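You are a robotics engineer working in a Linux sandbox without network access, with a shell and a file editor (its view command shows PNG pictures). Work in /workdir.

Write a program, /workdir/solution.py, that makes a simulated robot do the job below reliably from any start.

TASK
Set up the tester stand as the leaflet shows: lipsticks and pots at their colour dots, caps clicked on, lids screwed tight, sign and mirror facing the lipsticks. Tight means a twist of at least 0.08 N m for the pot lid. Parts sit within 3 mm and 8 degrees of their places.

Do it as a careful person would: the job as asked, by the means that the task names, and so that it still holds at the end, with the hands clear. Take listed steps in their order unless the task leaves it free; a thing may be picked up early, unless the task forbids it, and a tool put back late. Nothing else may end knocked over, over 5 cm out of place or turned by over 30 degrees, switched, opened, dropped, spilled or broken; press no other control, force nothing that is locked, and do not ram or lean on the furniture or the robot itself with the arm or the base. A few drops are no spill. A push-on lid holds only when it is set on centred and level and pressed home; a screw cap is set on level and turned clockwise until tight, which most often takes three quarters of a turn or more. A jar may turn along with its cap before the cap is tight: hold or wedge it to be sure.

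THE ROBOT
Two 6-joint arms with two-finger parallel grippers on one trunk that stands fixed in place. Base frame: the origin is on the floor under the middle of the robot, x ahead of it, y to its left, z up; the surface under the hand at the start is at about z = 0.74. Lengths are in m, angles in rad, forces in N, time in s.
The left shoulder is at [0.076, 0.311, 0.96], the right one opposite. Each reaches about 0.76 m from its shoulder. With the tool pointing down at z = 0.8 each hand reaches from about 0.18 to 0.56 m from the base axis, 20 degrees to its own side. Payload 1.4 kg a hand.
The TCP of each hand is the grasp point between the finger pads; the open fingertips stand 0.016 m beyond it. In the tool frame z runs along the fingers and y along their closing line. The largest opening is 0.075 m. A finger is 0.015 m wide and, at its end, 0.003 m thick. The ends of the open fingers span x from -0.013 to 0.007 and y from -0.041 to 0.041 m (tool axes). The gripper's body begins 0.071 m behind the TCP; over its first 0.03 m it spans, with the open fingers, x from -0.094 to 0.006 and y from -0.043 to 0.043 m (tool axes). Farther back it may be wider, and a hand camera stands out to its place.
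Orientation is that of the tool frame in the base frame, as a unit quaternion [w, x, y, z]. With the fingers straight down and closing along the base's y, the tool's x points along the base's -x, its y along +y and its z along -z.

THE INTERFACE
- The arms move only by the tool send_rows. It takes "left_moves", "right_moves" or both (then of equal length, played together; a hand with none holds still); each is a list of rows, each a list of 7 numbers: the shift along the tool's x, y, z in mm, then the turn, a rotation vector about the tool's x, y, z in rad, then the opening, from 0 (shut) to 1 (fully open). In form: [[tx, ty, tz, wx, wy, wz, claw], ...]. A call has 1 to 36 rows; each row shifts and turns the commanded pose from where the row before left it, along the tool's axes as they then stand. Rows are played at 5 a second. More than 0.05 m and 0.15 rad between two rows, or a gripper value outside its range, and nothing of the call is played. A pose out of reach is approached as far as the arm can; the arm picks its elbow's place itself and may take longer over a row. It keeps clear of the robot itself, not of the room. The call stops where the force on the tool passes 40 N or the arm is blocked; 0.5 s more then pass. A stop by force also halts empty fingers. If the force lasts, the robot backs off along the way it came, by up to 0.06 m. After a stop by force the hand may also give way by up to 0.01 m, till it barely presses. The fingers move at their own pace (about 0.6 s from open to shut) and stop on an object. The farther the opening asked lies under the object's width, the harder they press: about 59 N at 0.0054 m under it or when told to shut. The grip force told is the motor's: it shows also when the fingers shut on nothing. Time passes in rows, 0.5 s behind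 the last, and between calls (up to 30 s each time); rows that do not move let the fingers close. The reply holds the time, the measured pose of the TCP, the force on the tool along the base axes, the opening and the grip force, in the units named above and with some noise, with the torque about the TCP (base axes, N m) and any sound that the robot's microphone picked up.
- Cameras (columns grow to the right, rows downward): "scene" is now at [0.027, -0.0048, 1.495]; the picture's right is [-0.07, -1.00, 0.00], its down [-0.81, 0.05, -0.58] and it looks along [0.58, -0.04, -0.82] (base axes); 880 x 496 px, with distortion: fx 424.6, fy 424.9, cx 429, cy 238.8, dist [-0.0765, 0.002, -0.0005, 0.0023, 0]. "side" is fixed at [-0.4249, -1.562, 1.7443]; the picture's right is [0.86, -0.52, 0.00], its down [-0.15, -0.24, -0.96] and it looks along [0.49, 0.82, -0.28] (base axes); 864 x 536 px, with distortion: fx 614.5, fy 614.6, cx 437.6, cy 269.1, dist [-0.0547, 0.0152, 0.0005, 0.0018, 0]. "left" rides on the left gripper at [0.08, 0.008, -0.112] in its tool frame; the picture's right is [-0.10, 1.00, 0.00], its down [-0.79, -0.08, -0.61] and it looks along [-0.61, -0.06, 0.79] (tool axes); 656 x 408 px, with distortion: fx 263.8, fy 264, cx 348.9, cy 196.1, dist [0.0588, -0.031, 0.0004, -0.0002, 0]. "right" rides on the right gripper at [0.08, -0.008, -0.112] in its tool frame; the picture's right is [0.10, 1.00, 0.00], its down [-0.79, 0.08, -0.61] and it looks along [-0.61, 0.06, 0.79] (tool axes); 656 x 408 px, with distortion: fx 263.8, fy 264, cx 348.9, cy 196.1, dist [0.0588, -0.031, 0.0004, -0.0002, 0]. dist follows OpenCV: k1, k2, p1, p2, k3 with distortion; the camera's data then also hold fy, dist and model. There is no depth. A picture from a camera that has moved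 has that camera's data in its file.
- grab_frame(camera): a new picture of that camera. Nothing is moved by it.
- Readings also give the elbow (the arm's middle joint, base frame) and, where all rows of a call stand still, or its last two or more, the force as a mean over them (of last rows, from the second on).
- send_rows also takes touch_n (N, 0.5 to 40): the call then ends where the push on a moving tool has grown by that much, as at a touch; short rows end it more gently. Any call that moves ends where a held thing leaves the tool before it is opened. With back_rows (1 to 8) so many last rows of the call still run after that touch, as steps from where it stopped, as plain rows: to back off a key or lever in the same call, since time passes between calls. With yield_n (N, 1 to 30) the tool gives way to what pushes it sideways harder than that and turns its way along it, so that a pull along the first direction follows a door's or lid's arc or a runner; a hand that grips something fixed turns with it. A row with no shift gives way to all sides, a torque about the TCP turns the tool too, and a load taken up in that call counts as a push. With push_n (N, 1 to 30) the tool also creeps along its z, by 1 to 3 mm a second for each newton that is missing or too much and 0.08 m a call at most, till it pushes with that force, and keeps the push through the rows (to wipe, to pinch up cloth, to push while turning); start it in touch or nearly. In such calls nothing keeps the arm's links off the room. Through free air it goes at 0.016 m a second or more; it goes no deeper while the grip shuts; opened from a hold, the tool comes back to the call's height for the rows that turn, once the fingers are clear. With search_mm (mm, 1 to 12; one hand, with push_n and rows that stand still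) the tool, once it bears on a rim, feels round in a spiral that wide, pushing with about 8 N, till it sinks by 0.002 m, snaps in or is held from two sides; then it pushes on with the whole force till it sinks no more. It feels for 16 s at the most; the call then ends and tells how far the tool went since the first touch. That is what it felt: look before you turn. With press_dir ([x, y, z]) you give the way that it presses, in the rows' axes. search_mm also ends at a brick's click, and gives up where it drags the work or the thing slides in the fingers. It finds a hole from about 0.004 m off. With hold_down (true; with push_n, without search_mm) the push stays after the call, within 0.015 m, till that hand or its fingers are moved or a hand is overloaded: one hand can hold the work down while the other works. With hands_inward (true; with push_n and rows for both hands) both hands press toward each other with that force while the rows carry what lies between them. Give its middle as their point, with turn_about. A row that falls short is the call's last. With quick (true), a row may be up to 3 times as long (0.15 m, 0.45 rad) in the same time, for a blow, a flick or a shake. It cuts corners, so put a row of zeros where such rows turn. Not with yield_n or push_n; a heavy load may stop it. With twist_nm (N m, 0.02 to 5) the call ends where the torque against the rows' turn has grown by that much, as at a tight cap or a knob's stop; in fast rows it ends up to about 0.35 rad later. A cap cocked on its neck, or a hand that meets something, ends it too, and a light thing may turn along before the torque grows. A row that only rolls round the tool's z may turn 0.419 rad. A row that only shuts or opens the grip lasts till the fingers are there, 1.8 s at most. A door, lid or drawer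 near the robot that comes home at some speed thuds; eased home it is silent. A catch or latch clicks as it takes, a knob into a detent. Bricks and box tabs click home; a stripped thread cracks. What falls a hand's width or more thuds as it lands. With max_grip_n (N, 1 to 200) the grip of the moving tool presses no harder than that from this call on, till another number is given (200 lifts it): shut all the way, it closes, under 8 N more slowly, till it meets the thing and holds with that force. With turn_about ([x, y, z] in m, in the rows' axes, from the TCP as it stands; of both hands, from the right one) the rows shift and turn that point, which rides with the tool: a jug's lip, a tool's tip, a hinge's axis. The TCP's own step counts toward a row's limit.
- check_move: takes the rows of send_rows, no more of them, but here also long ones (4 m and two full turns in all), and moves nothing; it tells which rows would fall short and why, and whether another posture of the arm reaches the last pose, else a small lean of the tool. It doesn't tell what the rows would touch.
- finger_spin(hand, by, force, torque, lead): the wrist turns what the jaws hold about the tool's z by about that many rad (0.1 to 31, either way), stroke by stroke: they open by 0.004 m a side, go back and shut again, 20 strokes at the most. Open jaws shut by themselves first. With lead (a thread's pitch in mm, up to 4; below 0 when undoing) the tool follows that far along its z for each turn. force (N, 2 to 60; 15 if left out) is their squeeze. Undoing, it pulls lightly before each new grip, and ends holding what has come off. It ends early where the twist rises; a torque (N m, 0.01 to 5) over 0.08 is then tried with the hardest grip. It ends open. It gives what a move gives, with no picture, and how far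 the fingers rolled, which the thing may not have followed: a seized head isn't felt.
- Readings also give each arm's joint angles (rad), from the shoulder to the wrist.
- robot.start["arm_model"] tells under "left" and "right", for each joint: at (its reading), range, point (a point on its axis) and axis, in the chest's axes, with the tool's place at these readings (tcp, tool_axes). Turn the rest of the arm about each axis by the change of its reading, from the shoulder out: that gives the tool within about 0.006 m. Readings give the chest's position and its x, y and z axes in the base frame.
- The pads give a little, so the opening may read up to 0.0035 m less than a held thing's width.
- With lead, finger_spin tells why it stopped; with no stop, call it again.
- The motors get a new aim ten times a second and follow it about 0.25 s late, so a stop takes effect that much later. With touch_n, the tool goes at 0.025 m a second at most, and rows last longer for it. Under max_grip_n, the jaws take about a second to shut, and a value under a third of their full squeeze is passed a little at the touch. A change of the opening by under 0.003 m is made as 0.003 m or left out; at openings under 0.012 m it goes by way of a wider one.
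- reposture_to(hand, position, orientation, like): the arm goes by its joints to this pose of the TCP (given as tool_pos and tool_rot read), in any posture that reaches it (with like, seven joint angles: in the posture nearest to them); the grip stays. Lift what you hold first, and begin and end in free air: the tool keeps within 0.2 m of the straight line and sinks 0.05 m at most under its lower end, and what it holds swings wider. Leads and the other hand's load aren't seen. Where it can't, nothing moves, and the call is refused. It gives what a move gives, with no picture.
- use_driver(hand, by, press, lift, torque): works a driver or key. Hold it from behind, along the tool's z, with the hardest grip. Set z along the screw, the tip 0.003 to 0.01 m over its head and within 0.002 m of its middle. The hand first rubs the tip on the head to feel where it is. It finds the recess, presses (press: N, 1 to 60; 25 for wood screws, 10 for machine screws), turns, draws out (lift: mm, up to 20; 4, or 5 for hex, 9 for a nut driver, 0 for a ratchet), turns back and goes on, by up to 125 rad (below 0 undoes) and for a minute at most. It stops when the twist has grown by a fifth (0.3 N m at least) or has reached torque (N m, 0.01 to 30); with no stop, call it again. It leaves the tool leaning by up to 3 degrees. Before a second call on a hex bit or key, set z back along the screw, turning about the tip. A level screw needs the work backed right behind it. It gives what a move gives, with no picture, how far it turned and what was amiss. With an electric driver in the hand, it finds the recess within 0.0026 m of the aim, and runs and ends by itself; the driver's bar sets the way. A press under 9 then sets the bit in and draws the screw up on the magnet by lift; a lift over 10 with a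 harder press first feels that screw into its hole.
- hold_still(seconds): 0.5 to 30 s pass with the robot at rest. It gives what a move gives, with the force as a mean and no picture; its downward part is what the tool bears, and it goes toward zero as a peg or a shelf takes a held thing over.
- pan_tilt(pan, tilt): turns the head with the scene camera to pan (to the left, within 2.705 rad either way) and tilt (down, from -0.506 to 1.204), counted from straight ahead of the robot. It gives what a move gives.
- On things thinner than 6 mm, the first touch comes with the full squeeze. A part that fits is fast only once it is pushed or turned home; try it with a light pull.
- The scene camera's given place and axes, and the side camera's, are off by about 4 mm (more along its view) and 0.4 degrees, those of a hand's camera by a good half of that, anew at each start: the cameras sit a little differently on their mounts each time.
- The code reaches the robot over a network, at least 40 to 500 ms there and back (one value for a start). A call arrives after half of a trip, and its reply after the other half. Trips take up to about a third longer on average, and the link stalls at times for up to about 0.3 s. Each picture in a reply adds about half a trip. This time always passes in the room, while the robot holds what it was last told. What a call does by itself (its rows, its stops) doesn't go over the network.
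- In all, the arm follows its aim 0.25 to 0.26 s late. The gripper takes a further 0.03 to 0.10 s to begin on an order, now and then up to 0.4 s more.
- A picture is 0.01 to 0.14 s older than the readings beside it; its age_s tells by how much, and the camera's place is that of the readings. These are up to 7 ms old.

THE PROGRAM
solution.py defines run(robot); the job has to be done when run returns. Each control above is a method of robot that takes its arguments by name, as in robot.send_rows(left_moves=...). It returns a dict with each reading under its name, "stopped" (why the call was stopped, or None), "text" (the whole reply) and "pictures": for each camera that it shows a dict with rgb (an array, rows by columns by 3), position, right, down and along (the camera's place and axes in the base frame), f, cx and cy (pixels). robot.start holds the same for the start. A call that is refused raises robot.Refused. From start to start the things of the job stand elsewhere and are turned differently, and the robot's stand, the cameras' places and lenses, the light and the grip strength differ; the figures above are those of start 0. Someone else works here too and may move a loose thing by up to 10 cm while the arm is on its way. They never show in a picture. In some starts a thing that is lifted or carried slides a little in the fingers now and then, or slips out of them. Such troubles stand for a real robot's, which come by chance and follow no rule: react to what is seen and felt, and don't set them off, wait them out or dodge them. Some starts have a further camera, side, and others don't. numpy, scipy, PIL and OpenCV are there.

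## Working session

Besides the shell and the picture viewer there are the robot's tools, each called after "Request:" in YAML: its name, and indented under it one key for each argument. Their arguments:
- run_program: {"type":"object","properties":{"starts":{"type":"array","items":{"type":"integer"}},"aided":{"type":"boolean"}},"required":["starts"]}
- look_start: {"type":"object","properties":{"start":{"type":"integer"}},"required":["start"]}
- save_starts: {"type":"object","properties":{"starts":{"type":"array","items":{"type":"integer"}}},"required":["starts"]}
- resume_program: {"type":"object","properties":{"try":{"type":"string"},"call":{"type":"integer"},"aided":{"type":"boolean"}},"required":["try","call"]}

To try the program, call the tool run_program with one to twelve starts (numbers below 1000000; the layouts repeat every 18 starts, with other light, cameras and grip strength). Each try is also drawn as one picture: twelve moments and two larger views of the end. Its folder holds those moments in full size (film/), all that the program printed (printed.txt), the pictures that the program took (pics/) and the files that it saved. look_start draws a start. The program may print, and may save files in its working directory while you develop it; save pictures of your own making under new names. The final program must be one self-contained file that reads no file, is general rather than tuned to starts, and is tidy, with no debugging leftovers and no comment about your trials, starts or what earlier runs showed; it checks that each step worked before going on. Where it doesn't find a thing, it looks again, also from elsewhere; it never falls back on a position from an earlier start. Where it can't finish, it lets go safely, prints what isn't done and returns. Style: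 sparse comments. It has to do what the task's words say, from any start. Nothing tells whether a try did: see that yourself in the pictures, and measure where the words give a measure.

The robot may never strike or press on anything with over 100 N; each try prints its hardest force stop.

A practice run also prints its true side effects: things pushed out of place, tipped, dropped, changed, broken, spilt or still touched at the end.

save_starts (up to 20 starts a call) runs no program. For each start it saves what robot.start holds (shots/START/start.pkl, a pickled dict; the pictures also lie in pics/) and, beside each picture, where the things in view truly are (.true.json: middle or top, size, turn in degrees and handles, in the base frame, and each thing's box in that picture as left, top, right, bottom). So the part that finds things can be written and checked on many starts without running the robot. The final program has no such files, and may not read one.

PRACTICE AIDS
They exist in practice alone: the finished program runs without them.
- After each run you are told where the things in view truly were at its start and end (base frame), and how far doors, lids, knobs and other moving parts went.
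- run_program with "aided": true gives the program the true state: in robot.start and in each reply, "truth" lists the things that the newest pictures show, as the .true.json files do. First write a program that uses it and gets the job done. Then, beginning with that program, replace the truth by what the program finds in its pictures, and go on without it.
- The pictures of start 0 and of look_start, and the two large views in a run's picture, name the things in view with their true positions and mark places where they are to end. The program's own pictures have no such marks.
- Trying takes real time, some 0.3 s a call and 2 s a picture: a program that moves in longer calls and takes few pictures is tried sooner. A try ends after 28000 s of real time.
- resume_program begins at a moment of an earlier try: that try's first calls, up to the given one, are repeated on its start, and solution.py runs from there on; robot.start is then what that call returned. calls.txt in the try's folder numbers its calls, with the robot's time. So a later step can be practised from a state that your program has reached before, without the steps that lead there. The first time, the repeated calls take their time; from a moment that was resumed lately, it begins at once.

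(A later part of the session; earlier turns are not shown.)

```bash
cd /workdir && cat src/h_cell.py src/m_job.py
```

```text
# ---------------------------------------------------------------- moving and looking

SAFE = TABLE + 0.135
LOOSE = (0.05, 0.05, 0.05, 0.2, 0.2, 0.2)
# azimuth from the arm's own direction, tilt, roll (degrees), distance, place along the stand
SIGHTS = ((0, 10, 0, 0.16, 0), (0, 10, 55, 0.13, 0.05), (25, 25, -40, 0.13, -0.05), (-25, 25, -70, 0.13, 0.04),
          (0, 35, 20, 0.17, -0.03))
# place ahead of the mat's middle and outward from it, azimuth
SURVEY = ((-0.24, 0, 0), (-0.1, 0.04, 25), (-0.08, -0.08, -20), (0.02, -0.07, 20), (0.03, 0.06, -25))
ALONG_STAND = ((-0.1, -20), (-0.04, 20), (0.04, -20), (0.1, 20))
# further places, ahead of the robot and toward the arm's side
OUTSKIRTS = ((0.26, 0.45), (0.22, 0.17), (0.26, -0.03), (0.36, -0.22), (0.48, -0.02), (0.6, 0.02), (0.72, 0.15), (0.72, 0.35))


class Cell:
    """The robot, moving over the table and looking at it."""

    def __init__(self, robot):
        self.robot = robot
        self.arms = {name: Arm(robot, name) for name in ("left", "right")}
        self.active, self.table, self.attempt, self.head = None, None, None, np.eye(4)
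        self.stands, self.sightings = [], {arm: [] for arm in self.arms.values()}
        self.rolls = {arm: itertools.cycle((0, 0.8, -0.8)) for arm in self.arms.values()}

    def outline(self, arm):
        points = hand_points(arm.opening)
        return np.vstack([points, apply(arm.hold, arm.held.shape.hull)]) if arm.held else points

    def raised(self, arm, T, height):
        """Joints for T lifted until hand and load are this high."""
        for _ in range(2):
            q = arm.nearest(shifted(T, max(0, height - apply(T, self.outline(arm))[:, 2].min()) * EZ))
            T = arm.model(q, 0)
        return q

    def route(self, arm, T):
        """Joint targets for the lowest way to T that passes well over everything."""
        goal = arm.nearest(T)
        obstacles, points = self.table.obstacles(arm.held) if self.table else [], self.outline(arm)
        options = []
        for height in TABLE + np.array([0.06, 0.085, 0.11, 0.135, 0.17] if self.table else [0.17]):
            up, over = self.raised(arm, arm.pose(), height), self.raised(arm, T, height)
            count = int(np.abs(over - up).max() / 0.25) + 1
            across = [self.raised(arm, arm.model(up + (over - up) * i / count, 0), height) for i in range(1, count)]
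            way = [up, *across, over]
            gap = min(clearance(apply(arm.model(a + (b - a) * t, 0), points), obstacles, 0.018)
                      for a, b in zip(way, way[1:]) for t in (0, 0.25, 0.5, 0.75, 1))
            options.append((gap, way))
            if gap >= 0.018:
                break
        path = [arm.q]
        for q in max(options, key=lambda option: option[0])[1] + [goal]:
            if np.abs(q - path[-1]).max() > 0.012:
                path.append(q)
        return path[1:-1] + [goal]

    def travel(self, arm, T):
        if self.active not in (None, arm):
            self.park(self.active)
        self.active = arm
        if arm.calls > 8:
            arm.anchor()
        stopped = arm.drive(self.route(arm, T), FAST)
        if stopped:
            raise Setback("the arm was stopped on its way: " + stopped)

    def park(self, arm):
        self.active = arm
        self.travel(arm, frame((0.24, -0.52 * arm.side, 0.97), pointing(-0.8 * arm.side, 0.1)))
        self.active = None

    def overview(self):
        if self.active:
            self.park(self.active)
        view = View(self.robot.grab_frame(camera="scene")["pictures"]["scene"])
        view.T = self.head @ view.T
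        return view

    def locate_stand(self):
        for pan, tilt in ((-0.08, 1.0), (0.1, 1.1), (-0.25, 0.9)):
            if pan != -0.08 or not self.table:
                self.robot.pan_tilt(pan=pan, tilt=tilt)
            view = self.overview()
            T = find_stand(view, [self.table.stand] if self.table else [])
            if T is None:
                continue
            if not self.table:
                self.head = flattened(T) @ inv(T)
                view.T = self.head @ view.T
                self.table = Table(view, flattened(T))
            self.table.place_stand(T)
            self.table.see_mats(view)
            return view
        raise Setback("the stand is not to be seen")

    def facing(self, arm, target, azimuth=0.0, tilt=0.0, roll=0.0, distance=0.13):
        """A reachable pose from which the hand camera sees the target clear of the fingers."""
        radial = heading(target - arm.base)
        for more in np.radians([*range(0, 50, 5), *range(-5, -35, -5)]):
            R = pointing(radial + azimuth, tilt + more, roll)
            T = frame(target - R[:, 2] * distance, R)
            T = shifted(T, max(0, SAFE - apply(T, self.outline(arm))[:, 2].min()) * EZ)
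            q = arm.joints(T)
            if q is not None and min(arm.room(q), arm.room(np.r_[q[:5], 0]),
                                     clearance(apply(T, self.outline(arm)), self.table.obstacles())) > 0.015:
                return T
        return None

    def look_from(self, arm, T):
        """A view from T, or from as far as the arm gets toward it."""
        with contextlib.suppress(Setback):
            self.travel(arm, T)
        return arm.look()

    def look_round(self, arm, part, views):
        """Adds two clear views of the part from sides that differ from those of the views at hand."""
        poses = [self.facing(arm, part.middle(), azimuth, tilt, roll, 0.1)
                 for azimuth, tilt, roll in itertools.product((-0.5, 0, 0.5), (0, 0.5), (-1.5, -0.7, 0, 0.7, 1.5))]
        eyes = [(T, (T @ arm.mount)[:3, 3]) for T in poses if T is not None]

        def merit(eye):
            ray = unit(eye - part.middle())
            novelty = min(norm(ray - unit(view.T[:3, 3] - part.middle())) for view in views)
            return 2 * self.table.in_sight(part, eye) + min(novelty, 0.7) + 0.5 * ray[2]

        for _ in range(2 * bool(eyes)):
            views = views + [self.look_from(arm, max(eyes, key=lambda pair: merit(pair[1]))[0])]
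        return views

    def sight_fingers(self, arm):
        self.travel(arm, frame((0.3, -0.25 * arm.side, 0.93), pointing(0, -0.15)))
        view = arm.look()
        seen, H, share = fit_fingers(view)
        if share > 0.6:
            self.sightings[arm].append(sighting(None, view, seen, H, (2e-4, 2e-4, 2e-4, 5e-3, 5e-3, 5e-3)))

    def sight_stand(self, arm, sights):
        """Looks at the stand from several sides and calibrates the arm on it."""
        stand, sightings = self.table.stand, self.sightings[arm]
        self.stands.append(stand)
        for azimuth, tilt, roll, distance, along in sights:
            T = self.facing(arm, apply(stand, np.array([along, 0, 0.03])), *np.radians((azimuth, tilt, roll)), distance)
            if T is None:
                continue
            view = self.look_from(arm, T)
            for slide in (24, 55) if len(sightings) > 2 else (55,):
                seen, H, share = fit_stand(view, stand, LOOSE, slide)
                if share > 0.6:
                    sightings.append(sighting(len(self.stands) - 1, view, seen, H, (3e-4,) * 3 + (1e-3,) * 3))
                    misfit = calibrate(arm, sightings, self.stands)
                    print(arm.name, round(share, 2), (untwist(inv(stand) @ seen) * 1e3).round(1), misfit.round(0))
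                    break

    def scan(self, arm, sights):
        """Views of these places, with the hand rolled differently from one scan to the next."""
        roll, views = next(self.rolls[arm]), []
        arm.opening = OPEN
        for k, (x, y, azimuth) in enumerate(sights):
            T = self.facing(arm, np.array([x, y, TABLE + 0.01]), np.radians(azimuth) * arm.side, roll=roll * (-1) ** k, distance=0.15)
            if T is not None:
                views.append(self.look_from(arm, T))
        return views

    def survey(self, arm, sights=()):
        """Views of the arm's side of the table and of further places, then of what these have left out."""
        x, y = self.table.mats[arm.side > 0][:2, 3]
        views = self.scan(arm, [(x + ahead, y - outward * arm.side, azimuth) for ahead, outward, azimuth in SURVEY] + list(sights))
        places = [part.middle() for kind in kinds_for(arm) for part in self.table.loose(kind)]
        for place in places + [np.array([x, -arm.side * y, TABLE]) for x in (0.28, 0.36) for y in (0.2, 0.3, 0.4)]:
            if not any(view.sees(place + lattice(0.02, 0.02)).all() for view in views):
                print("NOTE hole", place)
                views += self.scan(arm, [(*place[:2], 0)])
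        return views

    def aligned(self, views):
        """The views, moved so that they agree on the stand."""
        seen = {}
        for view in views:
            with contextlib.suppress(Setback):
                seen[view] = self.see_stand(view)
        for view, stand in seen.items():
            view.T = self.table.stand @ inv(stand) @ view.T
        return views

    def see_stand(self, view):
        """The stand's pose in this view's own terms."""
        view = view.copy()
        for part in self.table.parts:
            if (part.T[:3, 3] - view.T[:3, 3]) @ view.T[:3, 2] > 0.02:
                part.hide(view)
        for slide in (0, 12):
            T, _, share = fit_stand(view, self.table.stand, (0.004, 0.004, 0.002, 0.005, 0.005, 0.02), slide)
            if share > 0.55:
                print("stand", round(share, 2), (untwist(inv(self.table.stand) @ T) * 1e3).round(1))
                self.table.place_stand(T)
                return T
        raise Setback("the stand is not where it was")
# ---------------------------------------------------------------- the job

class Job(Fitter):
    def __init__(self, robot):
        super().__init__(robot)
        self.tight, self.troubles, self.patience, self.capping = set(), 0, 36, None

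    def prepare(self):
        for arm in self.arms.values():
            arm.anchor()
            arm.opening = OPEN
            self.park(arm)
        view = self.locate_stand()
        for arm in self.arms.values():
            self.sight_fingers(arm)
            self.sight_stand(arm, SIGHTS)
            self.table.identify([view] + self.survey(arm), kinds_for(arm))

    def drag_along(self, arm, poses):
        """Follows the poses under a load that drags, leading by as much as the hand is found to trail."""
        lead = np.zeros(3)
        for T in poses:
            arm.move([shifted(T, lead + 0.018 * EZ)], 0.02)
            miss = (T - arm.pose())[:3, 3] * (1, 1, 0)
            print("drag", (miss * 1e3).round(), (lead * 1e3).round(), round(untwist(inv(T) @ arm.pose())[5], 3), arm.force, round(arm.pose()[2, 3] - T[2, 3], 4))
            if norm(miss + lead) > 0.06:
                raise Setback("the stand is stuck")
            lead = np.clip(lead + 0.6 * miss, -0.025, 0.025)

    def shift_stand(self, goal):
        plans = [plan for arm in self.arms.values() if (plan := plan_shift(self.table, arm, goal))]
        if not plans:
            raise Setback("the stand is out of reach")
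        cost, arm, path, grip, opening, width = min(plans, key=lambda plan: plan[0])
        print("stand grip", arm.name, cost, grip[:3, 3], np.degrees(np.arccos(-grip[2, 2])), width)
        arm.opening = opening
        self.travel(arm, shifted(path[0] @ grip, 0.03 * EZ))
        for height in (0.018, 0):
            arm.line(shifted(self.see_stand(arm.look()) @ grip, height * EZ))
        miss = (arm.pose() - self.see_stand(arm.look()) @ grip)[:3, 3]
        print("stand miss", miss)
        if miss[2] > 0.008 or abs(arm.grip(0) - width) > 0.005:
            self.release(arm, min(opening, round(arm.width + 0.012, 3)))
            raise Setback("the grip missed the stand")
        try:
            arm.line(shifted(arm.pose(), 0.016 * EZ))
            self.drag_along(arm, [T @ grip for T in path[1:] + path[-1:] * 2])
        finally:
            self.descend(arm, arm.pose()[2, 3] - grip[2, 3] - TABLE)
            self.release(arm, opening)

    def bring_stand(self):
        goal = work_place(self.table)
        for tolerance in (0.012, 0.012, 0.015, 0.02, 0.02, 0.025):
            off = untwist(inv(goal) @ self.table.stand)
            print("stand off", off)
            if norm(off[:2]) < tolerance and abs(off[5]) < 0.12:
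                break
            try:
                self.shift_stand(goal)
            except Setback as setback:
                print(setback)
            self.locate_stand()
        for arm in self.arms.values():
            self.sight_stand(arm, SIGHTS[:3])

    def shows_in(self, arm, seat):
        if seat.kind in HOLDERS:
            return self.table.seated(seat, [self.locate_stand()])
        views = self.look_round(arm, Part(seat.kind, self.table.stand @ seat.T), [arm.look()])
        return self.table.seated(seat, self.aligned(views))

    def fit(self, arm, seat, spin):
        """Brings the held part into the seat; as long as it stays in the hand, a setback is tried again."""
        way = {LIDS: self.start_thread, CAPS: self.press_on, THE_SIGN: self.slot_in, THE_MIRROR: self.slot_in}
        for tries_left in (1, 0):
            try:
                return way.get(seat.kind, self.insert)(arm, seat, spin)
            except Setback as setback:
                print("SETBACK in fit:", setback)
                if not tries_left or not arm.span:
                    raise
                self.locate_stand()

    def place(self, arm, part, seat, plan):
        """Moves the part to its seat, or to where it can be taken better."""
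        _, grasp, goal, final = self.take(arm, part, seat, plan)
        self.attempt = goal @ grasp.square
        if not final:
            return self.set_down(arm, goal)
        spin = heading((inv(self.table.stand @ seat.T) @ goal)[:3, 0])
        self.capping = seat if part.kind is CAPS else None
        self.fit(arm, seat, spin)
        self.release(arm, round(grasp.width + 0.009, 3))
        part.T, part.seat = self.table.stand @ seat.T @ upright(0, 0, 0, spin), seat
        if not seat.beneath and not self.shows_in(arm, seat):
            part.seat = None
            raise Setback("the %s is not in its seat" % part.kind.name)

    def bring(self, arm, part, seat, plan):
        for _ in range(5):
            print("=====", seat.kind.name, arm.name, "call", len(self.robot.log) - 1, self.robot.clock)
            self.place(arm, part, seat, plan)
            plan = not part.seat and Planner(self.table, arm, part).plan(seat)
            if not plan:
                break

    def easiest(self, parts, targets):
        """The arm, part, seat and plan of the easiest move of one of these parts toward its target."""
        best = None
        for arm in sorted(self.arms.values(), key=lambda arm: arm.name != parts[0].kind.hand):
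            for part in sorted(parts, key=lambda part: (list(targets).index(part.kind), norm(part.middle() - arm.base))):
                plan = Planner(self.table, arm, part).plan(targets[part.kind])
                if plan and (not best or plan[0] < best[3][0]):
                    best = arm, part, targets[part.kind], plan
                if best and best[3][0] < 1.2:
                    break
            if best:
                break
        return best

    def choose(self, seats):
        """The next move toward one of these seats; what has fallen on the stand comes first."""
        targets, usual = {seat.kind: seat for seat in seats[::-1]}, self.table.margin
        parts = [part for kind in targets for part in self.table.loose(kind)]
        fallen = [part for part in parts if not part.seat and self.table.on_stand(part)]
        for group, margin in ((fallen, usual), (fallen, min(usual, -2 * MM)), (parts, usual)):
            self.table.margin = margin
            if choice := group and self.easiest(group, targets):
                return choice
        return None

    def lost(self, seats):
        """Whether a part for one of these seats is missing."""
        return any(self.table.missing(seat.kind) and not (seat.kind is CAPS and self.table.loose(CAPS)) for seat in seats)

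    def look_again(self, seats):
        """Empties the hands and finds the stand and the parts anew; after trouble, also in their seats and far off."""
        table, arm, thorough = self.table, self.arms[seats[0].kind.hand], self.troubles > 0
        sights = [(*hand.pose()[:2, 3], azimuth) for hand in self.arms.values() if hand.held for azimuth in (-20, 20)]
        for hand in self.arms.values():
            self.put_aside(hand)
        self.make_room(seats[0].kind)
        views, suspect = [self.locate_stand()], self.open_seats(seats) if thorough else []
        if thorough:
            views += self.aligned(self.scan(arm, [(*apply(table.stand, x * EX)[:2], azimuth) for x, azimuth in ALONG_STAND]))
            sights += [(x, -y * arm.side, 0) for x, y in OUTSKIRTS]
        views += self.survey(arm, sights)
        table.identify(views, kinds_for(arm), suspect)
        bare = [seat.beneath for seat in self.open_seats(suspect) if seat.kind is LIDS and not table.blocked(seat, None)]
        if gone := [seat for seat in bare if not table.seated(seat, views)]:
            table.parts = [part for part in table.parts if part.seat not in gone]
            table.identify(views, kinds_for(arm), self.open_seats(suspect) + gone)

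    def make_room(self, kind):
        """The plate on this side may hide or hem in a part; once the lids are on, it can go to the sign's slot early."""
        seats = [SPARE_SLOT, *STEPS[-1]]
        stuck = kind not in HOLDERS and self.troubles > (3 if kind.hand == THE_MIRROR.hand else 7)
        if stuck and len(self.tight) == LIDS.count and not any(map(self.table.sitter, seats + STEPS[-2])):
            if choice := self.choose([seat for seat in seats if seat.kind.hand == kind.hand]):
                self.bring(*choice)

    def open_seats(self, seats):
        return [seat for seat in seats if not self.table.sitter(seat) and (not seat.beneath or self.table.sitter(seat.beneath))]

    def loose_lids(self, seats):
        return [seat for seat in seats if seat.kind is LIDS and self.table.sitter(seat) and seat not in self.tight]

    def screw_down(self, arm, seat):
        """A lid that turns without end lies upside down, and is taken off again."""
        if self.tighten(arm, seat):
            self.tight.add(seat)
        else:
            print("NOTE flipped lid")
            lid, self.patience = self.table.sitter(seat), self.patience - 1
            lid.T, lid.seat = shifted(lid.flipped(), seat.depth * EZ), None

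    def fill(self, seats):
        """Fills the seats, looking again after each setback, until troubles pile up without progress."""
        kind, self.troubles = seats[0].kind, 0
        arm, unsure = self.arms[kind.hand], kind is CAPS or self.lost(seats)
        for _ in range(8 * len(seats) + 12):
            wanted, self.attempt = self.open_seats(seats), None
            if not wanted and not self.loose_lids(seats) or self.troubles > 9 or self.patience <= 0:
                break
            self.table.margin = (2 if self.troubles < 4 else -2 if self.troubles < 6 else -5) * MM
            try:
                if unsure:
                    self.look_again(wanted or seats)
                    if self.capping in wanted:
                        self.feel_for_cap(arm, self.capping)
                    unsure = False
                    mark(self)
                elif lids := self.loose_lids(seats):
                    self.screw_down(arm, lids[0])
                elif choice := self.choose(wanted):
                    self.bring(*choice)
                    self.troubles = 0 if choice[1].seat else self.troubles + 1
                else:
                    self.troubles += 1
                    raise Setback("no %s is in sight and in reach" % wanted[0].kind.name)
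            except Setback as setback:
                print("SETBACK", setback, "call", len(self.robot.log) - 1)
                self.table.failures += [] if self.attempt is None else [self.attempt]
                self.troubles, self.patience, unsure = self.troubles + 1, self.patience - 1, True
        self.clear_hands(self.put_aside)

    def undone(self):
        seats = [seat for step in STEPS for seat in step]
        if not self.table:
            return ["everything"]
        return ([seat.kind.name + " not in place" for seat in seats if not self.table.sitter(seat)]
                + ["lid not tight"] * len(self.loose_lids(seats)))

    def clear_hands(self, *actions):
        for arm, action in itertools.product(self.arms.values(), actions):
            try:
                action(arm)
            except Setback as setback:
                print("While clearing the hands:", setback)


def insist(action):
    for _ in range(2):
        with contextlib.suppress(Setback):
            return action()
    return action()


def run(robot):
    job = Job(robot)
    try:
        insist(job.prepare)
        insist(job.bring_stand)
        for seats in STEPS[:-2] * 2 + STEPS[-2:] * 2:
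            mark(job)
            job.fill(seats)
    except (Setback, robot.Refused) as trouble:
        print("Had to stop:", trouble)
    job.clear_hands(job.put_aside, job.park)
    say("Not done: " + "; ".join(job.undone()) if job.undone() else "The tester stand is set up.")
```

Request:
run_program:
  starts: [54,56,57,58,61,63,65,67,69]

```text
start 54: the program ran to its end; ended at 2040 s after 1098 calls; force stops 0; side effects: none; picture: runs/048_start54/film.png
truly, at the start (base frame, m): tester stand middle [0.519, -0.083, 0.76], turned -86.0 degrees; tester lipstick middle [0.53, 0.165, 0.78], turned -90.0 degrees; tester lipstick middle [0.346, 0.301, 0.774], turned 80.0 degrees; tester lipstick middle [0.47, 0.115, 0.78], turned -90.0 degrees; tester lipstick middle [0.53, 0.215, 0.78], turned -90.0 degrees; tester lipstick middle [0.369, 0.204, 0.774], turned 170.0 degrees; cream pot middle [0.491, -0.428, 0.764], turned 50.0 degrees; cream pot middle [0.461, -0.271, 0.764], turned 135.0 degrees; cream pot middle [0.475, -0.37, 0.764], turned -90.0 degrees; swab cup middle [0.65, -0.292, 0.78], turned -179.0 degrees; tester sign middle [0.655, 0.19, 0.796], turned -90.0 degrees; tester mirror middle [0.655, -0.415, 0.796], turned -90.0 degrees; lipstick cap middle [0.602, 0.295, 0.756], turned 79.0 degrees; lipstick cap middle [0.6, 0.223, 0.756], turned 100.0 degrees; lipstick cap middle [0.568, 0.17, 0.756], turned -78.0 degrees; lipstick cap middle [0.576, 0.113, 0.756], turned -125.0 degrees
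truly, at the end (base frame, m): tester stand middle [0.341, -0.036, 0.76], turned -90.0 degrees; tester lipstick middle [0.292, 0.065, 0.784], turned -140.0 degrees; tester lipstick middle [0.293, 0.014, 0.784], turned 70.0 degrees; tester lipstick middle [0.293, -0.036, 0.784], turned -162.0 degrees; tester lipstick middle [0.294, -0.086, 0.784], turned -160.0 degrees; tester lipstick middle [0.294, -0.137, 0.784], turned 61.0 degrees; cream pot middle [0.349, 0.062, 0.778], turned -2.0 degrees; cream pot middle [0.349, -0.002, 0.778], turned 179.0 degrees; cream pot middle [0.349, -0.066, 0.778], turned -2.0 degrees; swab cup middle [0.35, -0.134, 0.794], turned -129.0 degrees; tester sign middle [0.403, 0.013, 0.81], turned -89.0 degrees; tester mirror middle [0.404, -0.122, 0.81], turned -90.0 degrees; lipstick cap middle [0.294, -0.086, 0.803], turned -78.0 degrees; lipstick cap middle [0.294, -0.137, 0.803], turned -106.0 degrees; lipstick cap middle [0.293, 0.014, 0.803], turned -48.0 degrees; lipstick cap middle [0.293, -0.036, 0.803], turned 51.0 degrees
The tester stand is set up.

start 56: the program ran to its end; ended at 2215 s after 1214 calls; force stops 0; side effects: none; picture: runs/048_start56/film.png
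truly, at the start (base frame, m): tester stand middle [0.54, -0.09, 0.76], turned -90.0 degrees; tester lipstick middle [0.536, 0.165, 0.78], turned -87.0 degrees; tester lipstick middle [0.395, 0.291, 0.774], turned 166.0 degrees; tester lipstick middle [0.483, 0.083, 0.78], turned -9.0 degrees; tester lipstick middle [0.533, 0.215, 0.78], turned -87.0 degrees; tester lipstick middle [0.382, 0.204, 0.774], turned 51.0 degrees; cream pot middle [0.485, -0.443, 0.764], turned 102.0 degrees; cream pot middle [0.463, -0.269, 0.764], turned -171.0 degrees; cream pot middle [0.472, -0.364, 0.764], turned -88.0 degrees; swab cup middle [0.669, -0.253, 0.78], turned -175.0 degrees; tester sign middle [0.659, 0.197, 0.796], turned -87.0 degrees; tester mirror middle [0.653, -0.403, 0.796], turned -88.0 degrees; lipstick cap middle [0.568, 0.284, 0.756], turned 111.0 degrees; lipstick cap middle [0.593, 0.224, 0.767], turned 3.0 degrees; lipstick cap middle [0.578, 0.164, 0.756], turned 89.0 degrees; lipstick cap middle [0.6, 0.093, 0.756], turned -152.0 degrees
truly, at the end (base frame, m): tester stand middle [0.338, -0.039, 0.76], turned -90.0 degrees; tester lipstick middle [0.291, 0.061, 0.784], turned -158.0 degrees; tester lipstick middle [0.291, 0.012, 0.784], turned 135.0 degrees; tester lipstick middle [0.291, -0.039, 0.784], turned -59.0 degrees; tester lipstick middle [0.29, -0.088, 0.784], turned -158.0 degrees; tester lipstick middle [0.29, -0.139, 0.784], turned -21.0 degrees; cream pot middle [0.347, 0.059, 0.778], turned 179.0 degrees; cream pot middle [0.346, -0.005, 0.778], turned -92.0 degrees; cream pot middle [0.347, -0.069, 0.778], turned -92.0 degrees; swab cup middle [0.347, -0.136, 0.794], turned -177.0 degrees; tester sign middle [0.401, 0.01, 0.81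], turned -90.0 degrees; tester mirror middle [0.4, -0.125, 0.81], turned -90.0 degrees; lipstick cap middle [0.29, -0.088, 0.803], turned -51.0 degrees; lipstick cap middle [0.291, 0.061, 0.803], turned -64.0 degrees; lipstick cap middle [0.291, 0.012, 0.803], turned 86.0 degrees; lipstick cap middle [0.29, -0.139, 0.803], turned 63.0 degrees
The tester stand is set up.

start 57: the program ran to its end; ended at 2729 s after 1407 calls; force stops 0; side effects: none; picture: runs/048_start57/film.png
truly, at the start (base frame, m): tester stand middle [0.49, -0.04, 0.76], turned -90.0 degrees; tester lipstick middle [0.48, 0.215, 0.78], turned -90.0 degrees; tester lipstick middle [0.428, 0.341, 0.78], turned 149.0 degrees; tester lipstick middle [0.443, 0.187, 0.78], turned 72.0 degrees; tester lipstick middle [0.48, 0.265, 0.78], turned -90.0 degrees; tester lipstick middle [0.389, 0.211, 0.78], turned 142.0 degrees; cream pot middle [0.425, -0.39, 0.764], turned -90.0 degrees; cream pot middle [0.425, -0.25, 0.764], turned -90.0 degrees; cream pot middle [0.425, -0.32, 0.764], turned -90.0 degrees; swab cup middle [0.671, -0.221, 0.757], turned 101.0 degrees; tester sign middle [0.605, 0.24, 0.796], turned -90.0 degrees; tester mirror middle [0.605, -0.365, 0.796], turned -90.0 degrees; lipstick cap middle [0.57, 0.331, 0.756], turned 59.0 degrees; lipstick cap middle [0.54, 0.27, 0.767], turned 0.0 degrees; lipstick cap middle [0.516, 0.23, 0.756], turned -56.0 degrees; lipstick cap middle [0.573, 0.179, 0.756], turned 151.0 degrees
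truly, at the end (base frame, m): tester stand middle [0.33, -0.043, 0.76], turned -90.0 degrees; tester lipstick middle [0.281, 0.056, 0.784], turned -159.0 degrees; tester lipstick middle [0.282, 0.006, 0.784], turned -101.0 degrees; tester lipstick middle [0.282, -0.044, 0.784], turned 40.0 degrees; tester lipstick middle [0.282, -0.093, 0.784], turned -159.0 degrees; tester lipstick middle [0.282, -0.144, 0.784], turned 73.0 degrees; cream pot middle [0.337, 0.055, 0.778], turned -2.0 degrees; cream pot middle [0.338, -0.009, 0.778], turned -89.0 degrees; cream pot middle [0.338, -0.073, 0.778], turned -91.0 degrees; swab cup middle [0.339, -0.14, 0.794], turned -33.0 degrees; tester sign middle [0.391, 0.007, 0.81], turned -90.0 degrees; tester mirror middle [0.392, -0.129, 0.81], turned -90.0 degrees; lipstick cap middle [0.282, -0.144, 0.803], turned 76.0 degrees; lipstick cap middle [0.281, 0.056, 0.803], turned 11.0 degrees; lipstick cap middle [0.282, -0.044, 0.803], turned -66.0 degrees; lipstick cap middle [0.282, -0.093, 0.803], turned -66.0 degrees
Not done: yellow pot not in place; lid not in place

start 58: the program ran to its end; ended at 1945 s after 1033 calls; force stops 0; side effects: none; picture: runs/048_start58/film.png
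truly, at the start (base frame, m): tester stand middle [0.537, -0.073, 0.76], turned 168.0 degrees; tester lipstick middle [0.53, 0.165, 0.78], turned -90.0 degrees; tester lipstick middle [0.358, 0.303, 0.774], turned -107.0 degrees; tester lipstick middle [0.47, 0.115, 0.78], turned -90.0 degrees; tester lipstick middle [0.53, 0.215, 0.78], turned -90.0 degrees; tester lipstick middle [0.339, 0.194, 0.774], turned -140.0 degrees; cream pot middle [0.475, -0.44, 0.764], turned -90.0 degrees; cream pot middle [0.498, -0.241, 0.762], turned 130.0 degrees; cream pot middle [0.489, -0.37, 0.764], turned -60.0 degrees; swab cup middle [0.629, -0.29, 0.78], turned -130.0 degrees; tester sign middle [0.655, 0.19, 0.796], turned -90.0 degrees; tester mirror middle [0.655, -0.415, 0.796], turned -90.0 degrees; lipstick cap middle [0.619, 0.291, 0.755], turned -45.0 degrees; lipstick cap middle [0.611, 0.229, 0.756], turned -102.0 degrees; lipstick cap middle [0.568, 0.164, 0.756], turned -75.0 degrees; lipstick cap middle [0.564, 0.13, 0.756], turned 123.0 degrees
truly, at the end (base frame, m): tester stand middle [0.339, -0.044, 0.76], turned -89.0 degrees; tester lipstick middle [0.29, 0.056, 0.784], turned -141.0 degrees; tester lipstick middle [0.291, 0.006, 0.784], turned -95.0 degrees; tester lipstick middle [0.291, -0.043, 0.784], turned -160.0 degrees; tester lipstick middle [0.292, -0.094, 0.784], turned -140.0 degrees; tester lipstick middle [0.292, -0.145, 0.784], turned 70.0 degrees; cream pot middle [0.346, 0.054, 0.778], turned -92.0 degrees; cream pot middle [0.347, -0.01, 0.778], turned 88.0 degrees; cream pot middle [0.348, -0.074, 0.778], turned -92.0 degrees; swab cup middle [0.349, -0.142, 0.794], turned -79.0 degrees; tester sign middle [0.401, 0.006,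 0.81], turned -89.0 degrees; tester mirror middle [0.402, -0.13, 0.81], turned -90.0 degrees; lipstick cap middle [0.292, -0.145, 0.803], turned 75.0 degrees; lipstick cap middle [0.291, 0.006, 0.803], turned -94.0 degrees; lipstick cap middle [0.292, -0.094, 0.803], turned 20.0 degrees; lipstick cap middle [0.291, -0.043, 0.803], turned -48.0 degrees
The tester stand is set up.

start 61: the program ran to its end; ended at 2005 s after 1061 calls; force stops 0; side effects: none; picture: runs/048_start61/film.png
truly, at the start (base frame, m): tester stand middle [0.54, -0.04, 0.76], turned -90.0 degrees; tester lipstick middle [0.53, 0.215, 0.78], turned -90.0 degrees; tester lipstick middle [0.38, 0.234, 0.774], turned -12.0 degrees; tester lipstick middle [0.459, 0.186, 0.78], turned 45.0 degrees; tester lipstick middle [0.53, 0.265, 0.78], turned -90.0 degrees; tester lipstick middle [0.327, 0.28, 0.774], turned -132.0 degrees; cream pot middle [0.475, -0.39, 0.764], turned -90.0 degrees; cream pot middle [0.475, -0.25, 0.764], turned -90.0 degrees; cream pot middle [0.475, -0.32, 0.764], turned -90.0 degrees; swab cup middle [0.592, -0.233, 0.78], turned -174.0 degrees; tester sign middle [0.655, 0.24, 0.796], turned -90.0 degrees; tester mirror middle [0.655, -0.365, 0.796], turned -90.0 degrees; lipstick cap middle [0.583, 0.313, 0.756], turned 117.0 degrees; lipstick cap middle [0.59, 0.27, 0.767], turned 0.0 degrees; lipstick cap middle [0.566, 0.204, 0.756], turned -69.0 degrees; lipstick cap middle [0.608, 0.13, 0.756], turned -157.0 degrees
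truly, at the end (base frame, m): tester stand middle [0.325, -0.04, 0.76], turned -92.0 degrees; tester lipstick middle [0.281, 0.062, 0.784], turned -161.0 degrees; tester lipstick middle [0.279, 0.012, 0.784], turned -84.0 degrees; tester lipstick middle [0.277, -0.039, 0.784], turned -26.0 degrees; tester lipstick middle [0.275, -0.088, 0.784], turned -162.0 degrees; tester lipstick middle [0.273, -0.139, 0.784], turned -165.0 degrees; cream pot middle [0.336, 0.058, 0.778], turned -4.0 degrees; cream pot middle [0.334, -0.006, 0.778], turned -4.0 degrees; cream pot middle [0.332, -0.07, 0.778], turned -94.0 degrees; swab cup middle [0.33, -0.139, 0.794], turned -127.0 degrees; tester sign middle [0.388, 0.007, 0.81], turned -92.0 degrees; tester mirror middle [0.384, -0.129, 0.81], turned -92.0 degrees; lipstick cap middle [0.277, -0.039, 0.803], turned -115.0 degrees; lipstick cap middle [0.281, 0.062, 0.803], turned -92.0 degrees; lipstick cap middle [0.275, -0.088, 0.803], turned -172.0 degrees; lipstick cap middle [0.273, -0.139, 0.803], turned -30.0 degrees
The tester stand is set up.

start 63: the program ran to its end; ended at 2401 s after 1231 calls; force stops 0; side effects: none; picture: runs/048_start63/film.png
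truly, at the start (base frame, m): tester stand middle [0.54, -0.09, 0.76], turned -90.0 degrees; tester lipstick middle [0.537, 0.171, 0.78], turned -91.0 degrees; tester lipstick middle [0.335, 0.211, 0.774], turned 13.0 degrees; tester lipstick middle [0.476, 0.122, 0.78], turned -91.0 degrees; tester lipstick middle [0.538, 0.221, 0.78], turned -91.0 degrees; tester lipstick middle [0.392, 0.192, 0.774], turned -69.0 degrees; cream pot middle [0.475, -0.44, 0.764], turned -90.0 degrees; cream pot middle [0.492, -0.269, 0.764], turned 87.0 degrees; cream pot middle [0.473, -0.36, 0.764], turned -166.0 degrees; swab cup middle [0.702, -0.467, 0.774], turned 42.0 degrees; tester sign middle [0.663, 0.193, 0.796], turned -91.0 degrees; tester mirror middle [0.655, -0.415, 0.796], turned -90.0 degrees; lipstick cap middle [0.624, 0.284, 0.756], turned 94.0 degrees; lipstick cap middle [0.582, 0.219, 0.756], turned 96.0 degrees; lipstick cap middle [0.597, 0.169, 0.767], turned -1.0 degrees; lipstick cap middle [0.596, 0.114, 0.767], turned -1.0 degrees
truly, at the end (base frame, m): tester stand middle [0.341, -0.034, 0.76], turned -89.0 degrees; tester lipstick middle [0.292, 0.066, 0.784], turned -162.0 degrees; tester lipstick middle [0.292, 0.016, 0.784], turned -56.0 degrees; tester lipstick middle [0.293, -0.035, 0.784], turned -140.0 degrees; tester lipstick middle [0.293, -0.084, 0.784], turned -163.0 degrees; tester lipstick middle [0.294, -0.134, 0.784], turned -161.0 degrees; cream pot middle [0.348, 0.064, 0.778], turned -91.0 degrees; cream pot middle [0.348, 0.0, 0.778], turned 89.0 degrees; cream pot middle [0.349, -0.064, 0.778], turned 178.0 degrees; swab cup middle [0.349, -0.132, 0.794], turned 50.0 degrees; tester sign middle [0.402, 0.015, 0.81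], turned -89.0 degrees; tester mirror middle [0.403, -0.12, 0.81], turned -90.0 degrees; lipstick cap middle [0.294, -0.134, 0.803], turned -18.0 degrees; lipstick cap middle [0.293, -0.035, 0.803], turned 87.0 degrees; lipstick cap middle [0.292, 0.066, 0.803], turned -68.0 degrees; lipstick cap middle [0.292, 0.016, 0.803], turned 74.0 degrees
The tester stand is set up.

start 65: the program ran to its end; ended at 1935 s after 976 calls; force stops 0; side effects: none; picture: runs/048_start65/film.png
truly, at the start (base frame, m): tester stand middle [0.49, 0.01, 0.76], turned -90.0 degrees; tester lipstick middle [0.48, 0.265, 0.78], turned -90.0 degrees; tester lipstick middle [0.341, 0.36, 0.749], turned -86.0 degrees; tester lipstick middle [0.442, 0.222, 0.78], turned 56.0 degrees; tester lipstick middle [0.48, 0.315, 0.78], turned -90.0 degrees; tester lipstick middle [0.243, 0.267, 0.774], turned -79.0 degrees; cream pot middle [0.429, -0.36, 0.764], turned 154.0 degrees; cream pot middle [0.444, -0.185, 0.764], turned -140.0 degrees; cream pot middle [0.425, -0.27, 0.764], turned -90.0 degrees; swab cup middle [0.69, -0.353, 0.757], turned -88.0 degrees; tester sign middle [0.605, 0.29, 0.796], turned -90.0 degrees; tester mirror middle [0.605, -0.315, 0.796], turned -90.0 degrees; lipstick cap middle [0.54, 0.37, 0.767], turned 0.0 degrees; lipstick cap middle [0.54, 0.32, 0.767], turned 0.0 degrees; lipstick cap middle [0.54, 0.265, 0.767], turned 0.0 degrees; lipstick cap middle [0.573, 0.222, 0.756], turned -140.0 degrees
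truly, at the end (base frame, m): tester stand middle [0.339, -0.001, 0.76], turned -90.0 degrees; tester lipstick middle [0.291, 0.099, 0.784], turned -158.0 degrees; tester lipstick middle [0.291, 0.049, 0.784], turned -56.0 degrees; tester lipstick middle [0.291, 0.0, 0.784], turned -14.0 degrees; tester lipstick middle [0.291, -0.05, 0.784], turned 180.0 degrees; tester lipstick middle [0.292, -0.101, 0.784], turned -89.0 degrees; cream pot middle [0.348, 0.097, 0.778], turned 88.0 degrees; cream pot middle [0.347, 0.033, 0.778], turned -92.0 degrees; cream pot middle [0.347, -0.031, 0.778], turned -92.0 degrees; swab cup middle [0.347, -0.098, 0.794], turned 87.0 degrees; tester sign middle [0.401, 0.048, 0.81], turned -90.0 degrees; tester mirror middle [0.401, -0.087, 0.81], turned -90.0 degrees; lipstick cap middle [0.291, 0.0, 0.803], turned -69.0 degrees; lipstick cap middle [0.291, 0.099, 0.803], turned -150.0 degrees; lipstick cap middle [0.291, 0.049, 0.803], turned 30.0 degrees; lipstick cap middle [0.292, -0.101, 0.803], turned -168.0 degrees
The tester stand is set up.

start 67: the program ran to its end; ended at 2691 s after 1419 calls; force stops 0; side effects: none; picture: runs/048_start67/film.png
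truly, at the start (base frame, m): tester stand middle [0.534, -0.123, 0.76], turned -167.0 degrees; tester lipstick middle [0.53, 0.165, 0.78], turned -90.0 degrees; tester lipstick middle [0.395, 0.244, 0.749], turned 92.0 degrees; tester lipstick middle [0.462, 0.06, 0.774], turned -115.0 degrees; tester lipstick middle [0.53, 0.215, 0.78], turned -90.0 degrees; tester lipstick middle [0.392, 0.195, 0.749], turned -89.0 degrees; cream pot middle [0.495, -0.463, 0.764], turned -12.0 degrees; cream pot middle [0.476, -0.312, 0.764], turned 40.0 degrees; cream pot middle [0.502, -0.375, 0.764], turned -92.0 degrees; swab cup middle [0.633, -0.466, 0.78], turned -100.0 degrees; tester sign middle [0.655, 0.19, 0.796], turned -90.0 degrees; tester mirror middle [0.668, -0.413, 0.796], turned -90.0 degrees; lipstick cap middle [0.597, 0.277, 0.756], turned 98.0 degrees; lipstick cap middle [0.613, 0.209, 0.756], turned -177.0 degrees; lipstick cap middle [0.581, 0.171, 0.756], turned 174.0 degrees; lipstick cap middle [0.59, 0.11, 0.767], turned 0.0 degrees
truly, at the end (base frame, m): tester stand middle [0.334, -0.041, 0.76], turned -91.0 degrees; tester lipstick middle [0.286, 0.06, 0.784], turned -144.0 degrees; tester lipstick middle [0.287, 0.009, 0.784], turned 121.0 degrees; tester lipstick middle [0.286, -0.041, 0.784], turned -165.0 degrees; tester lipstick middle [0.286, -0.091, 0.784], turned -161.0 degrees; tester lipstick middle [0.285, -0.141, 0.784], turned -86.0 degrees; cream pot middle [0.343, 0.057, 0.778], turned -93.0 degrees; cream pot middle [0.342, -0.007, 0.778], turned 87.0 degrees; cream pot middle [0.342, -0.071, 0.778], turned -93.0 degrees; swab cup middle [0.342, -0.139, 0.794], turned -10.0 degrees; tester sign middle [0.396, 0.007,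 0.81], turned -91.0 degrees; tester mirror middle [0.665, -0.388, 0.762], turned -95.0 degrees; lipstick cap middle [0.285, -0.141, 0.803], turned 86.0 degrees; lipstick cap middle [0.286, -0.041, 0.803], turned -61.0 degrees; lipstick cap middle [0.287, 0.009, 0.803], turned -59.0 degrees; lipstick cap middle [0.286, 0.06, 0.803], turned 110.0 degrees
Not done: mirror not in place

start 69: the program ran to its end; ended at 1773 s after 939 calls; force stops 0; side effects: none; picture: runs/048_start69/film.png
truly, at the start (base frame, m): tester stand middle [0.512, 0.004, 0.76], turned -95.0 degrees; tester lipstick middle [0.53, 0.265, 0.78], turned -90.0 degrees; tester lipstick middle [0.28, 0.275, 0.774], turned 93.0 degrees; tester lipstick middle [0.491, 0.246, 0.78], turned -8.0 degrees; tester lipstick middle [0.53, 0.315, 0.78], turned -90.0 degrees; tester lipstick middle [0.363, 0.27, 0.774], turned -178.0 degrees; cream pot middle [0.466, -0.347, 0.764], turned -90.0 degrees; cream pot middle [0.465, -0.207, 0.764], turned -90.0 degrees; cream pot middle [0.482, -0.273, 0.764], turned 134.0 degrees; swab cup middle [0.603, -0.347, 0.78], turned 163.0 degrees; tester sign middle [0.655, 0.29, 0.796], turned -90.0 degrees; tester mirror middle [0.646, -0.321, 0.796], turned -90.0 degrees; lipstick cap middle [0.585, 0.39, 0.756], turned -139.0 degrees; lipstick cap middle [0.568, 0.299, 0.756], turned 12.0 degrees; lipstick cap middle [0.604, 0.271, 0.756], turned 168.0 degrees; lipstick cap middle [0.59, 0.21, 0.767], turned 0.0 degrees
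truly, at the end (base frame, m): tester stand middle [0.33, -0.044, 0.76], turned -90.0 degrees; tester lipstick middle [0.283, 0.057, 0.784], turned 178.0 degrees; tester lipstick middle [0.283, 0.008, 0.784], turned 62.0 degrees; tester lipstick middle [0.282, -0.043, 0.784], turned 2.0 degrees; tester lipstick middle [0.282, -0.094, 0.784], turned -160.0 degrees; tester lipstick middle [0.281, -0.144, 0.784], turned 92.0 degrees; cream pot middle [0.339, 0.054, 0.778], turned -3.0 degrees; cream pot middle [0.338, -0.01, 0.778], turned -92.0 degrees; cream pot middle [0.338, -0.074, 0.778], turned 88.0 degrees; swab cup middle [0.338, -0.141, 0.794], turned -130.0 degrees; tester sign middle [0.392, 0.005, 0.81], turned -91.0 degrees; tester mirror middle [0.391, -0.131, 0.81], turned -91.0 degrees; lipstick cap middle [0.281, -0.144, 0.803], turned 7.0 degrees; lipstick cap middle [0.282, -0.043, 0.803], turned -149.0 degrees; lipstick cap middle [0.282, -0.094, 0.803], turned -111.0 degrees; lipstick cap middle [0.283, 0.057, 0.803], turned -70.0 degrees
The tester stand is set up.
```

```bash
cd /workdir && mkdir -p old/v48 && cp src/*.py old/v48/ && for f in runs/048_start*/dbg.txt; do echo "## $f"; awk '/^=====/{k=$2" "$3; c=$(NF-1)} /^(SETBACK|RETRY|NOTE|STOPPED|REFUSED|SHORT|moving)/{print "  [" k " " c "] " $0} /^cpu/' $f | cut -c1-130 | uniq -c; done
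```

```text
## runs/048_start54/dbg.txt
      1   [ ] NOTE hole [0.28 0.3  0.74]
      1   [ ] NOTE hole [0.28 0.4  0.74]
      1   [ ] NOTE hole [ 0.28 -0.2   0.74]
      1   [lid right 178] RETRY
      1   [brown lipstick 570] moving
      1   [brown lipstick 570] NOTE hole [0.28 0.3  0.74]
      1   [brown lipstick 570] NOTE hole [0.28 0.4  0.74]
      1   [cap left 640] NOTE doubt
      1   [cap left 640] SETBACK the grip missed the cap call 671
      1   [cap left 640] NOTE hole [0.28 0.3  0.74]
      1   [cap left 793] RETRY
      1   [cap left 867] RETRY
      1   [cap left 905] SETBACK the cap is out of reach call 913
      1   [cap left 905] NOTE hole [0.396  0.505  0.7615]
      1   [cap left 905] NOTE hole [0.28 0.3  0.74]
      1 cpu 118 calls 1099
## runs/048_start56/dbg.txt
      1   [ ] NOTE hole [0.28 0.2  0.74]
      1   [ ] NOTE hole [0.28 0.3  0.74]
      1   [ ] NOTE hole [0.28 0.4  0.74]
      1   [ ] NOTE hole [ 0.28 -0.2   0.74]
      3   [lid right 255] RETRY
      1   [lid right 255] SETBACK in fit: the lid does not find its thread
      1   [lid right 255] SETBACK the lid is not on its pot call 322
      5   [swab cup 545] RETRY
      1   [swab cup 545] SETBACK in fit: the swab cup does not go in
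      5   [swab cup 545] RETRY
      1   [swab cup 545] SETBACK in fit: the swab cup does not go in
      1   [swab cup 545] SETBACK the swab cup does not go in call 628
      1   [brown lipstick 728] RETRY
      1   [red lipstick 841] NOTE hole [0.28 0.3  0.74]
      1   [red lipstick 841] NOTE hole [0.28 0.4  0.74]
      1 cpu 129 calls 1215
## runs/048_start57/dbg.txt
      1   [ ] NOTE hole [0.28 0.4  0.74]
      1   [ ] NOTE hole [0.36 0.3  0.74]
      1   [ ] NOTE hole [ 0.36 -0.4   0.74]
      1   [lid right 258] RETRY
      1   [lid right 258] STOPPED 279 stopped in row 11 (right hand): the held thing left the tool; the commanded pose is now the measured
      1   [lid right 258] SETBACK in fit: the lid has slipped from the fingers
      1   [lid right 258] SETBACK the lid has slipped from the fingers call 280
      1   [lid right 258] NOTE hole [ 0.36 -0.4   0.74]
      1   [red lipstick 574] NOTE hole [0.28 0.4  0.74]
      1   [red lipstick 574] NOTE hole [0.36 0.3  0.74]
      2   [cap left 617] RETRY
      1   [yellow pot 898] SETBACK the yellow pot is out of reach call 906
      1   [yellow pot 898] NOTE hole [ 0.36 -0.4   0.74]
      1   [yellow pot 946] SETBACK the yellow pot is out of reach call 953
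      1   [yellow pot 946] NOTE hole [ 0.36 -0.4   0.74]
      1   [yellow pot 993] SETBACK the yellow pot is out of reach call 999
      1   [yellow pot 993] NOTE hole [ 0.36 -0.4   0.74]
      1   [yellow pot 1039] SETBACK the yellow pot is out of reach call 1045
      1   [yellow pot 1039] NOTE hole [ 0.36 -0.4   0.74]
      1   [yellow pot 1086] SETBACK the yellow pot is out of reach call 1092
      1   [yellow pot 1086] NOTE hole [ 0.36 -0.4   0.74]
      1   [yellow pot 1132] SETBACK the yellow pot is out of reach call 1138
      1   [yellow pot 1132] NOTE hole [ 0.36 -0.4   0.74]
      1   [yellow pot 1178] SETBACK the yellow pot is out of reach call 1185
      1   [yellow pot 1178] NOTE hole [ 0.36 -0.4   0.74]
      1   [yellow pot 1225] SETBACK the yellow pot is out of reach call 1232
      1   [yellow pot 1225] NOTE hole [ 0.36 -0.4   0.74]
      1   [yellow pot 1272] SETBACK the yellow pot is out of reach call 1279
      1   [yellow pot 1272] NOTE hole [ 0.36 -0.4   0.74]
      1   [yellow pot 1319] SETBACK the yellow pot is out of reach call 1325
      1 cpu 391 calls 1408
## runs/048_start58/dbg.txt
      1   [ ] NOTE hole [0.28 0.3  0.74]
      1   [ ] NOTE hole [0.28 0.4  0.74]
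      1   [ ] NOTE hole [ 0.28 -0.2   0.74]
      1   [yellow pot 132] RETRY
      1   [swab cup 411] NOTE hole [0.28 0.2  0.74]
      1   [swab cup 411] NOTE hole [0.28 0.3  0.74]
      1   [swab cup 411] NOTE hole [0.28 0.4  0.74]
      1   [brown lipstick 563] NOTE hole [0.28 0.3  0.74]
      1   [brown lipstick 563] NOTE hole [0.28 0.4  0.74]
      1   [cap left 647] RETRY
      1   [cap left 702] RETRY
      1   [cap left 751] RETRY
      2   [cap left 846] RETRY
      1   [cap left 924] RETRY
      1 cpu 125 calls 1034
## runs/048_start61/dbg.txt
      1   [ ] NOTE hole [0.28 0.3  0.74]
      1   [ ] NOTE hole [0.28 0.4  0.74]
      1   [ ] NOTE hole [ 0.28 -0.2   0.74]
      1   [green pot 149] SETBACK the green pot is not where it was call 155
      1   [green pot 149] NOTE hole [ 0.28 -0.3   0.74]
      1   [red lipstick 653] NOTE hole [0.28 0.3  0.74]
      1   [red lipstick 653] NOTE hole [0.28 0.4  0.74]
      1   [cap left 737] moving
      1   [cap left 760] RETRY
      1   [cap left 829] RETRY
      1 cpu 107 calls 1062
## runs/048_start63/dbg.txt
      1   [ ] NOTE hole [0.28 0.2  0.74]
      1   [ ] NOTE hole [0.28 0.3  0.74]
      1   [ ] NOTE hole [0.28 0.4  0.74]
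      1   [ ] NOTE hole [ 0.28 -0.2   0.74]
      1   [blue pot 100] RETRY
      1   [lid right 182] NOTE doubt
      1   [lid right 182] SETBACK the lid is not where it was call 194
      1   [lid right 182] NOTE hole [ 0.28 -0.3   0.74]
      1   [swab cup 504] SETBACK the grip missed the swab cup call 525
      1   [swab cup 504] NOTE hole [ 0.28 -0.3   0.74]
      1   [swab cup 504] SETBACK no swab cup is in sight and in reach call 566
      1   [swab cup 504] NOTE hole [ 0.28 -0.3   0.74]
      1   [swab cup 504] SETBACK no swab cup is in sight and in reach call 606
      1   [mirror right 606] NOTE hole [ 0.28 -0.3   0.74]
      1   [brown lipstick 835] NOTE hole [0.28 0.3  0.74]
      1   [brown lipstick 835] NOTE hole [0.28 0.4  0.74]
      1   [sign left 1175] moving
      1   [sign left 1175] RETRY
      1   [sign left 1175] NOTE slid
      1 cpu 147 calls 1232
## runs/048_start65/dbg.txt
      1   [ ] NOTE hole [0.36 0.4  0.74]
      1   [brown lipstick 533] RETRY
      1   [cap left 636] RETRY
      2   [cap left 670] RETRY
      1   [sign left 926] RETRY
      1 cpu 125 calls 977
## runs/048_start67/dbg.txt
      1   [ ] NOTE hole [0.28 0.2  0.74]
      1   [ ] NOTE hole [0.28 0.3  0.74]
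      1   [ ] NOTE hole [0.28 0.4  0.74]
      1   [ ] NOTE hole [ 0.28 -0.2   0.74]
      2   [purple lipstick 556] RETRY
      1   [red lipstick 687] NOTE hole [0.28 0.3  0.74]
      1   [red lipstick 687] NOTE hole [0.28 0.4  0.74]
      1   [mirror right 984] STOPPED 996 stopped in row 10 (right hand): the held thing left the tool; the commanded pose is now the measu
      1   [mirror right 984] SETBACK the grip missed the mirror call 1001
      1   [mirror right 984] NOTE hole [ 0.28 -0.3   0.74]
      1   [mirror right 984] SETBACK no mirror is in sight and in reach call 1041
      1   [mirror right 984] NOTE hole [ 0.28 -0.3   0.74]
      1   [mirror right 984] SETBACK no mirror is in sight and in reach call 1081
      1   [mirror right 984] NOTE hole [ 0.28 -0.3   0.74]
      1   [mirror right 984] SETBACK no mirror is in sight and in reach call 1121
      1   [mirror right 984] NOTE hole [ 0.28 -0.3   0.74]
      1   [mirror right 984] SETBACK no mirror is in sight and in reach call 1161
      1   [mirror right 984] NOTE hole [ 0.28 -0.3   0.74]
      1   [mirror right 984] SETBACK no mirror is in sight and in reach call 1201
      1   [sign left 1201] NOTE hole [ 0.28 -0.4   0.74]
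      1   [sign left 1201] SETBACK no mirror is in sight and in reach call 1256
      1   [sign left 1201] NOTE hole [ 0.28 -0.4   0.74]
      1   [sign left 1201] SETBACK no mirror is in sight and in reach call 1296
      1   [sign left 1201] NOTE hole [ 0.28 -0.4   0.74]
      1   [sign left 1201] SETBACK no mirror is in sight and in reach call 1336
      1   [sign left 1201] NOTE hole [ 0.28 -0.4   0.74]
      1   [sign left 1201] SETBACK no mirror is in sight and in reach call 1377
      1   [sign left 1201] NOTE hole [ 0.28 -0.4   0.74]
      1   [sign left 1201] SETBACK no mirror is in sight and in reach call 1417
      1 cpu 142 calls 1420
## runs/048_start69/dbg.txt
      1   [ ] NOTE hole [0.28 0.3  0.74]
      1   [ ] NOTE hole [0.28 0.4  0.74]
      1   [ ] NOTE hole [ 0.28 -0.4   0.74]
      1   [lid right 174] NOTE doubt
      1   [lid right 174] SETBACK the lid is not where it was call 186
      1   [lid right 174] NOTE hole [ 0.28 -0.3   0.74]
      1   [red lipstick 552] RETRY
      1   [brown lipstick 585] RETRY
      1   [brown lipstick 585] NOTE hole [0.28 0.3  0.74]
      1   [brown lipstick 585] NOTE hole [0.28 0.4  0.74]
      1 cpu 100 calls 940
```

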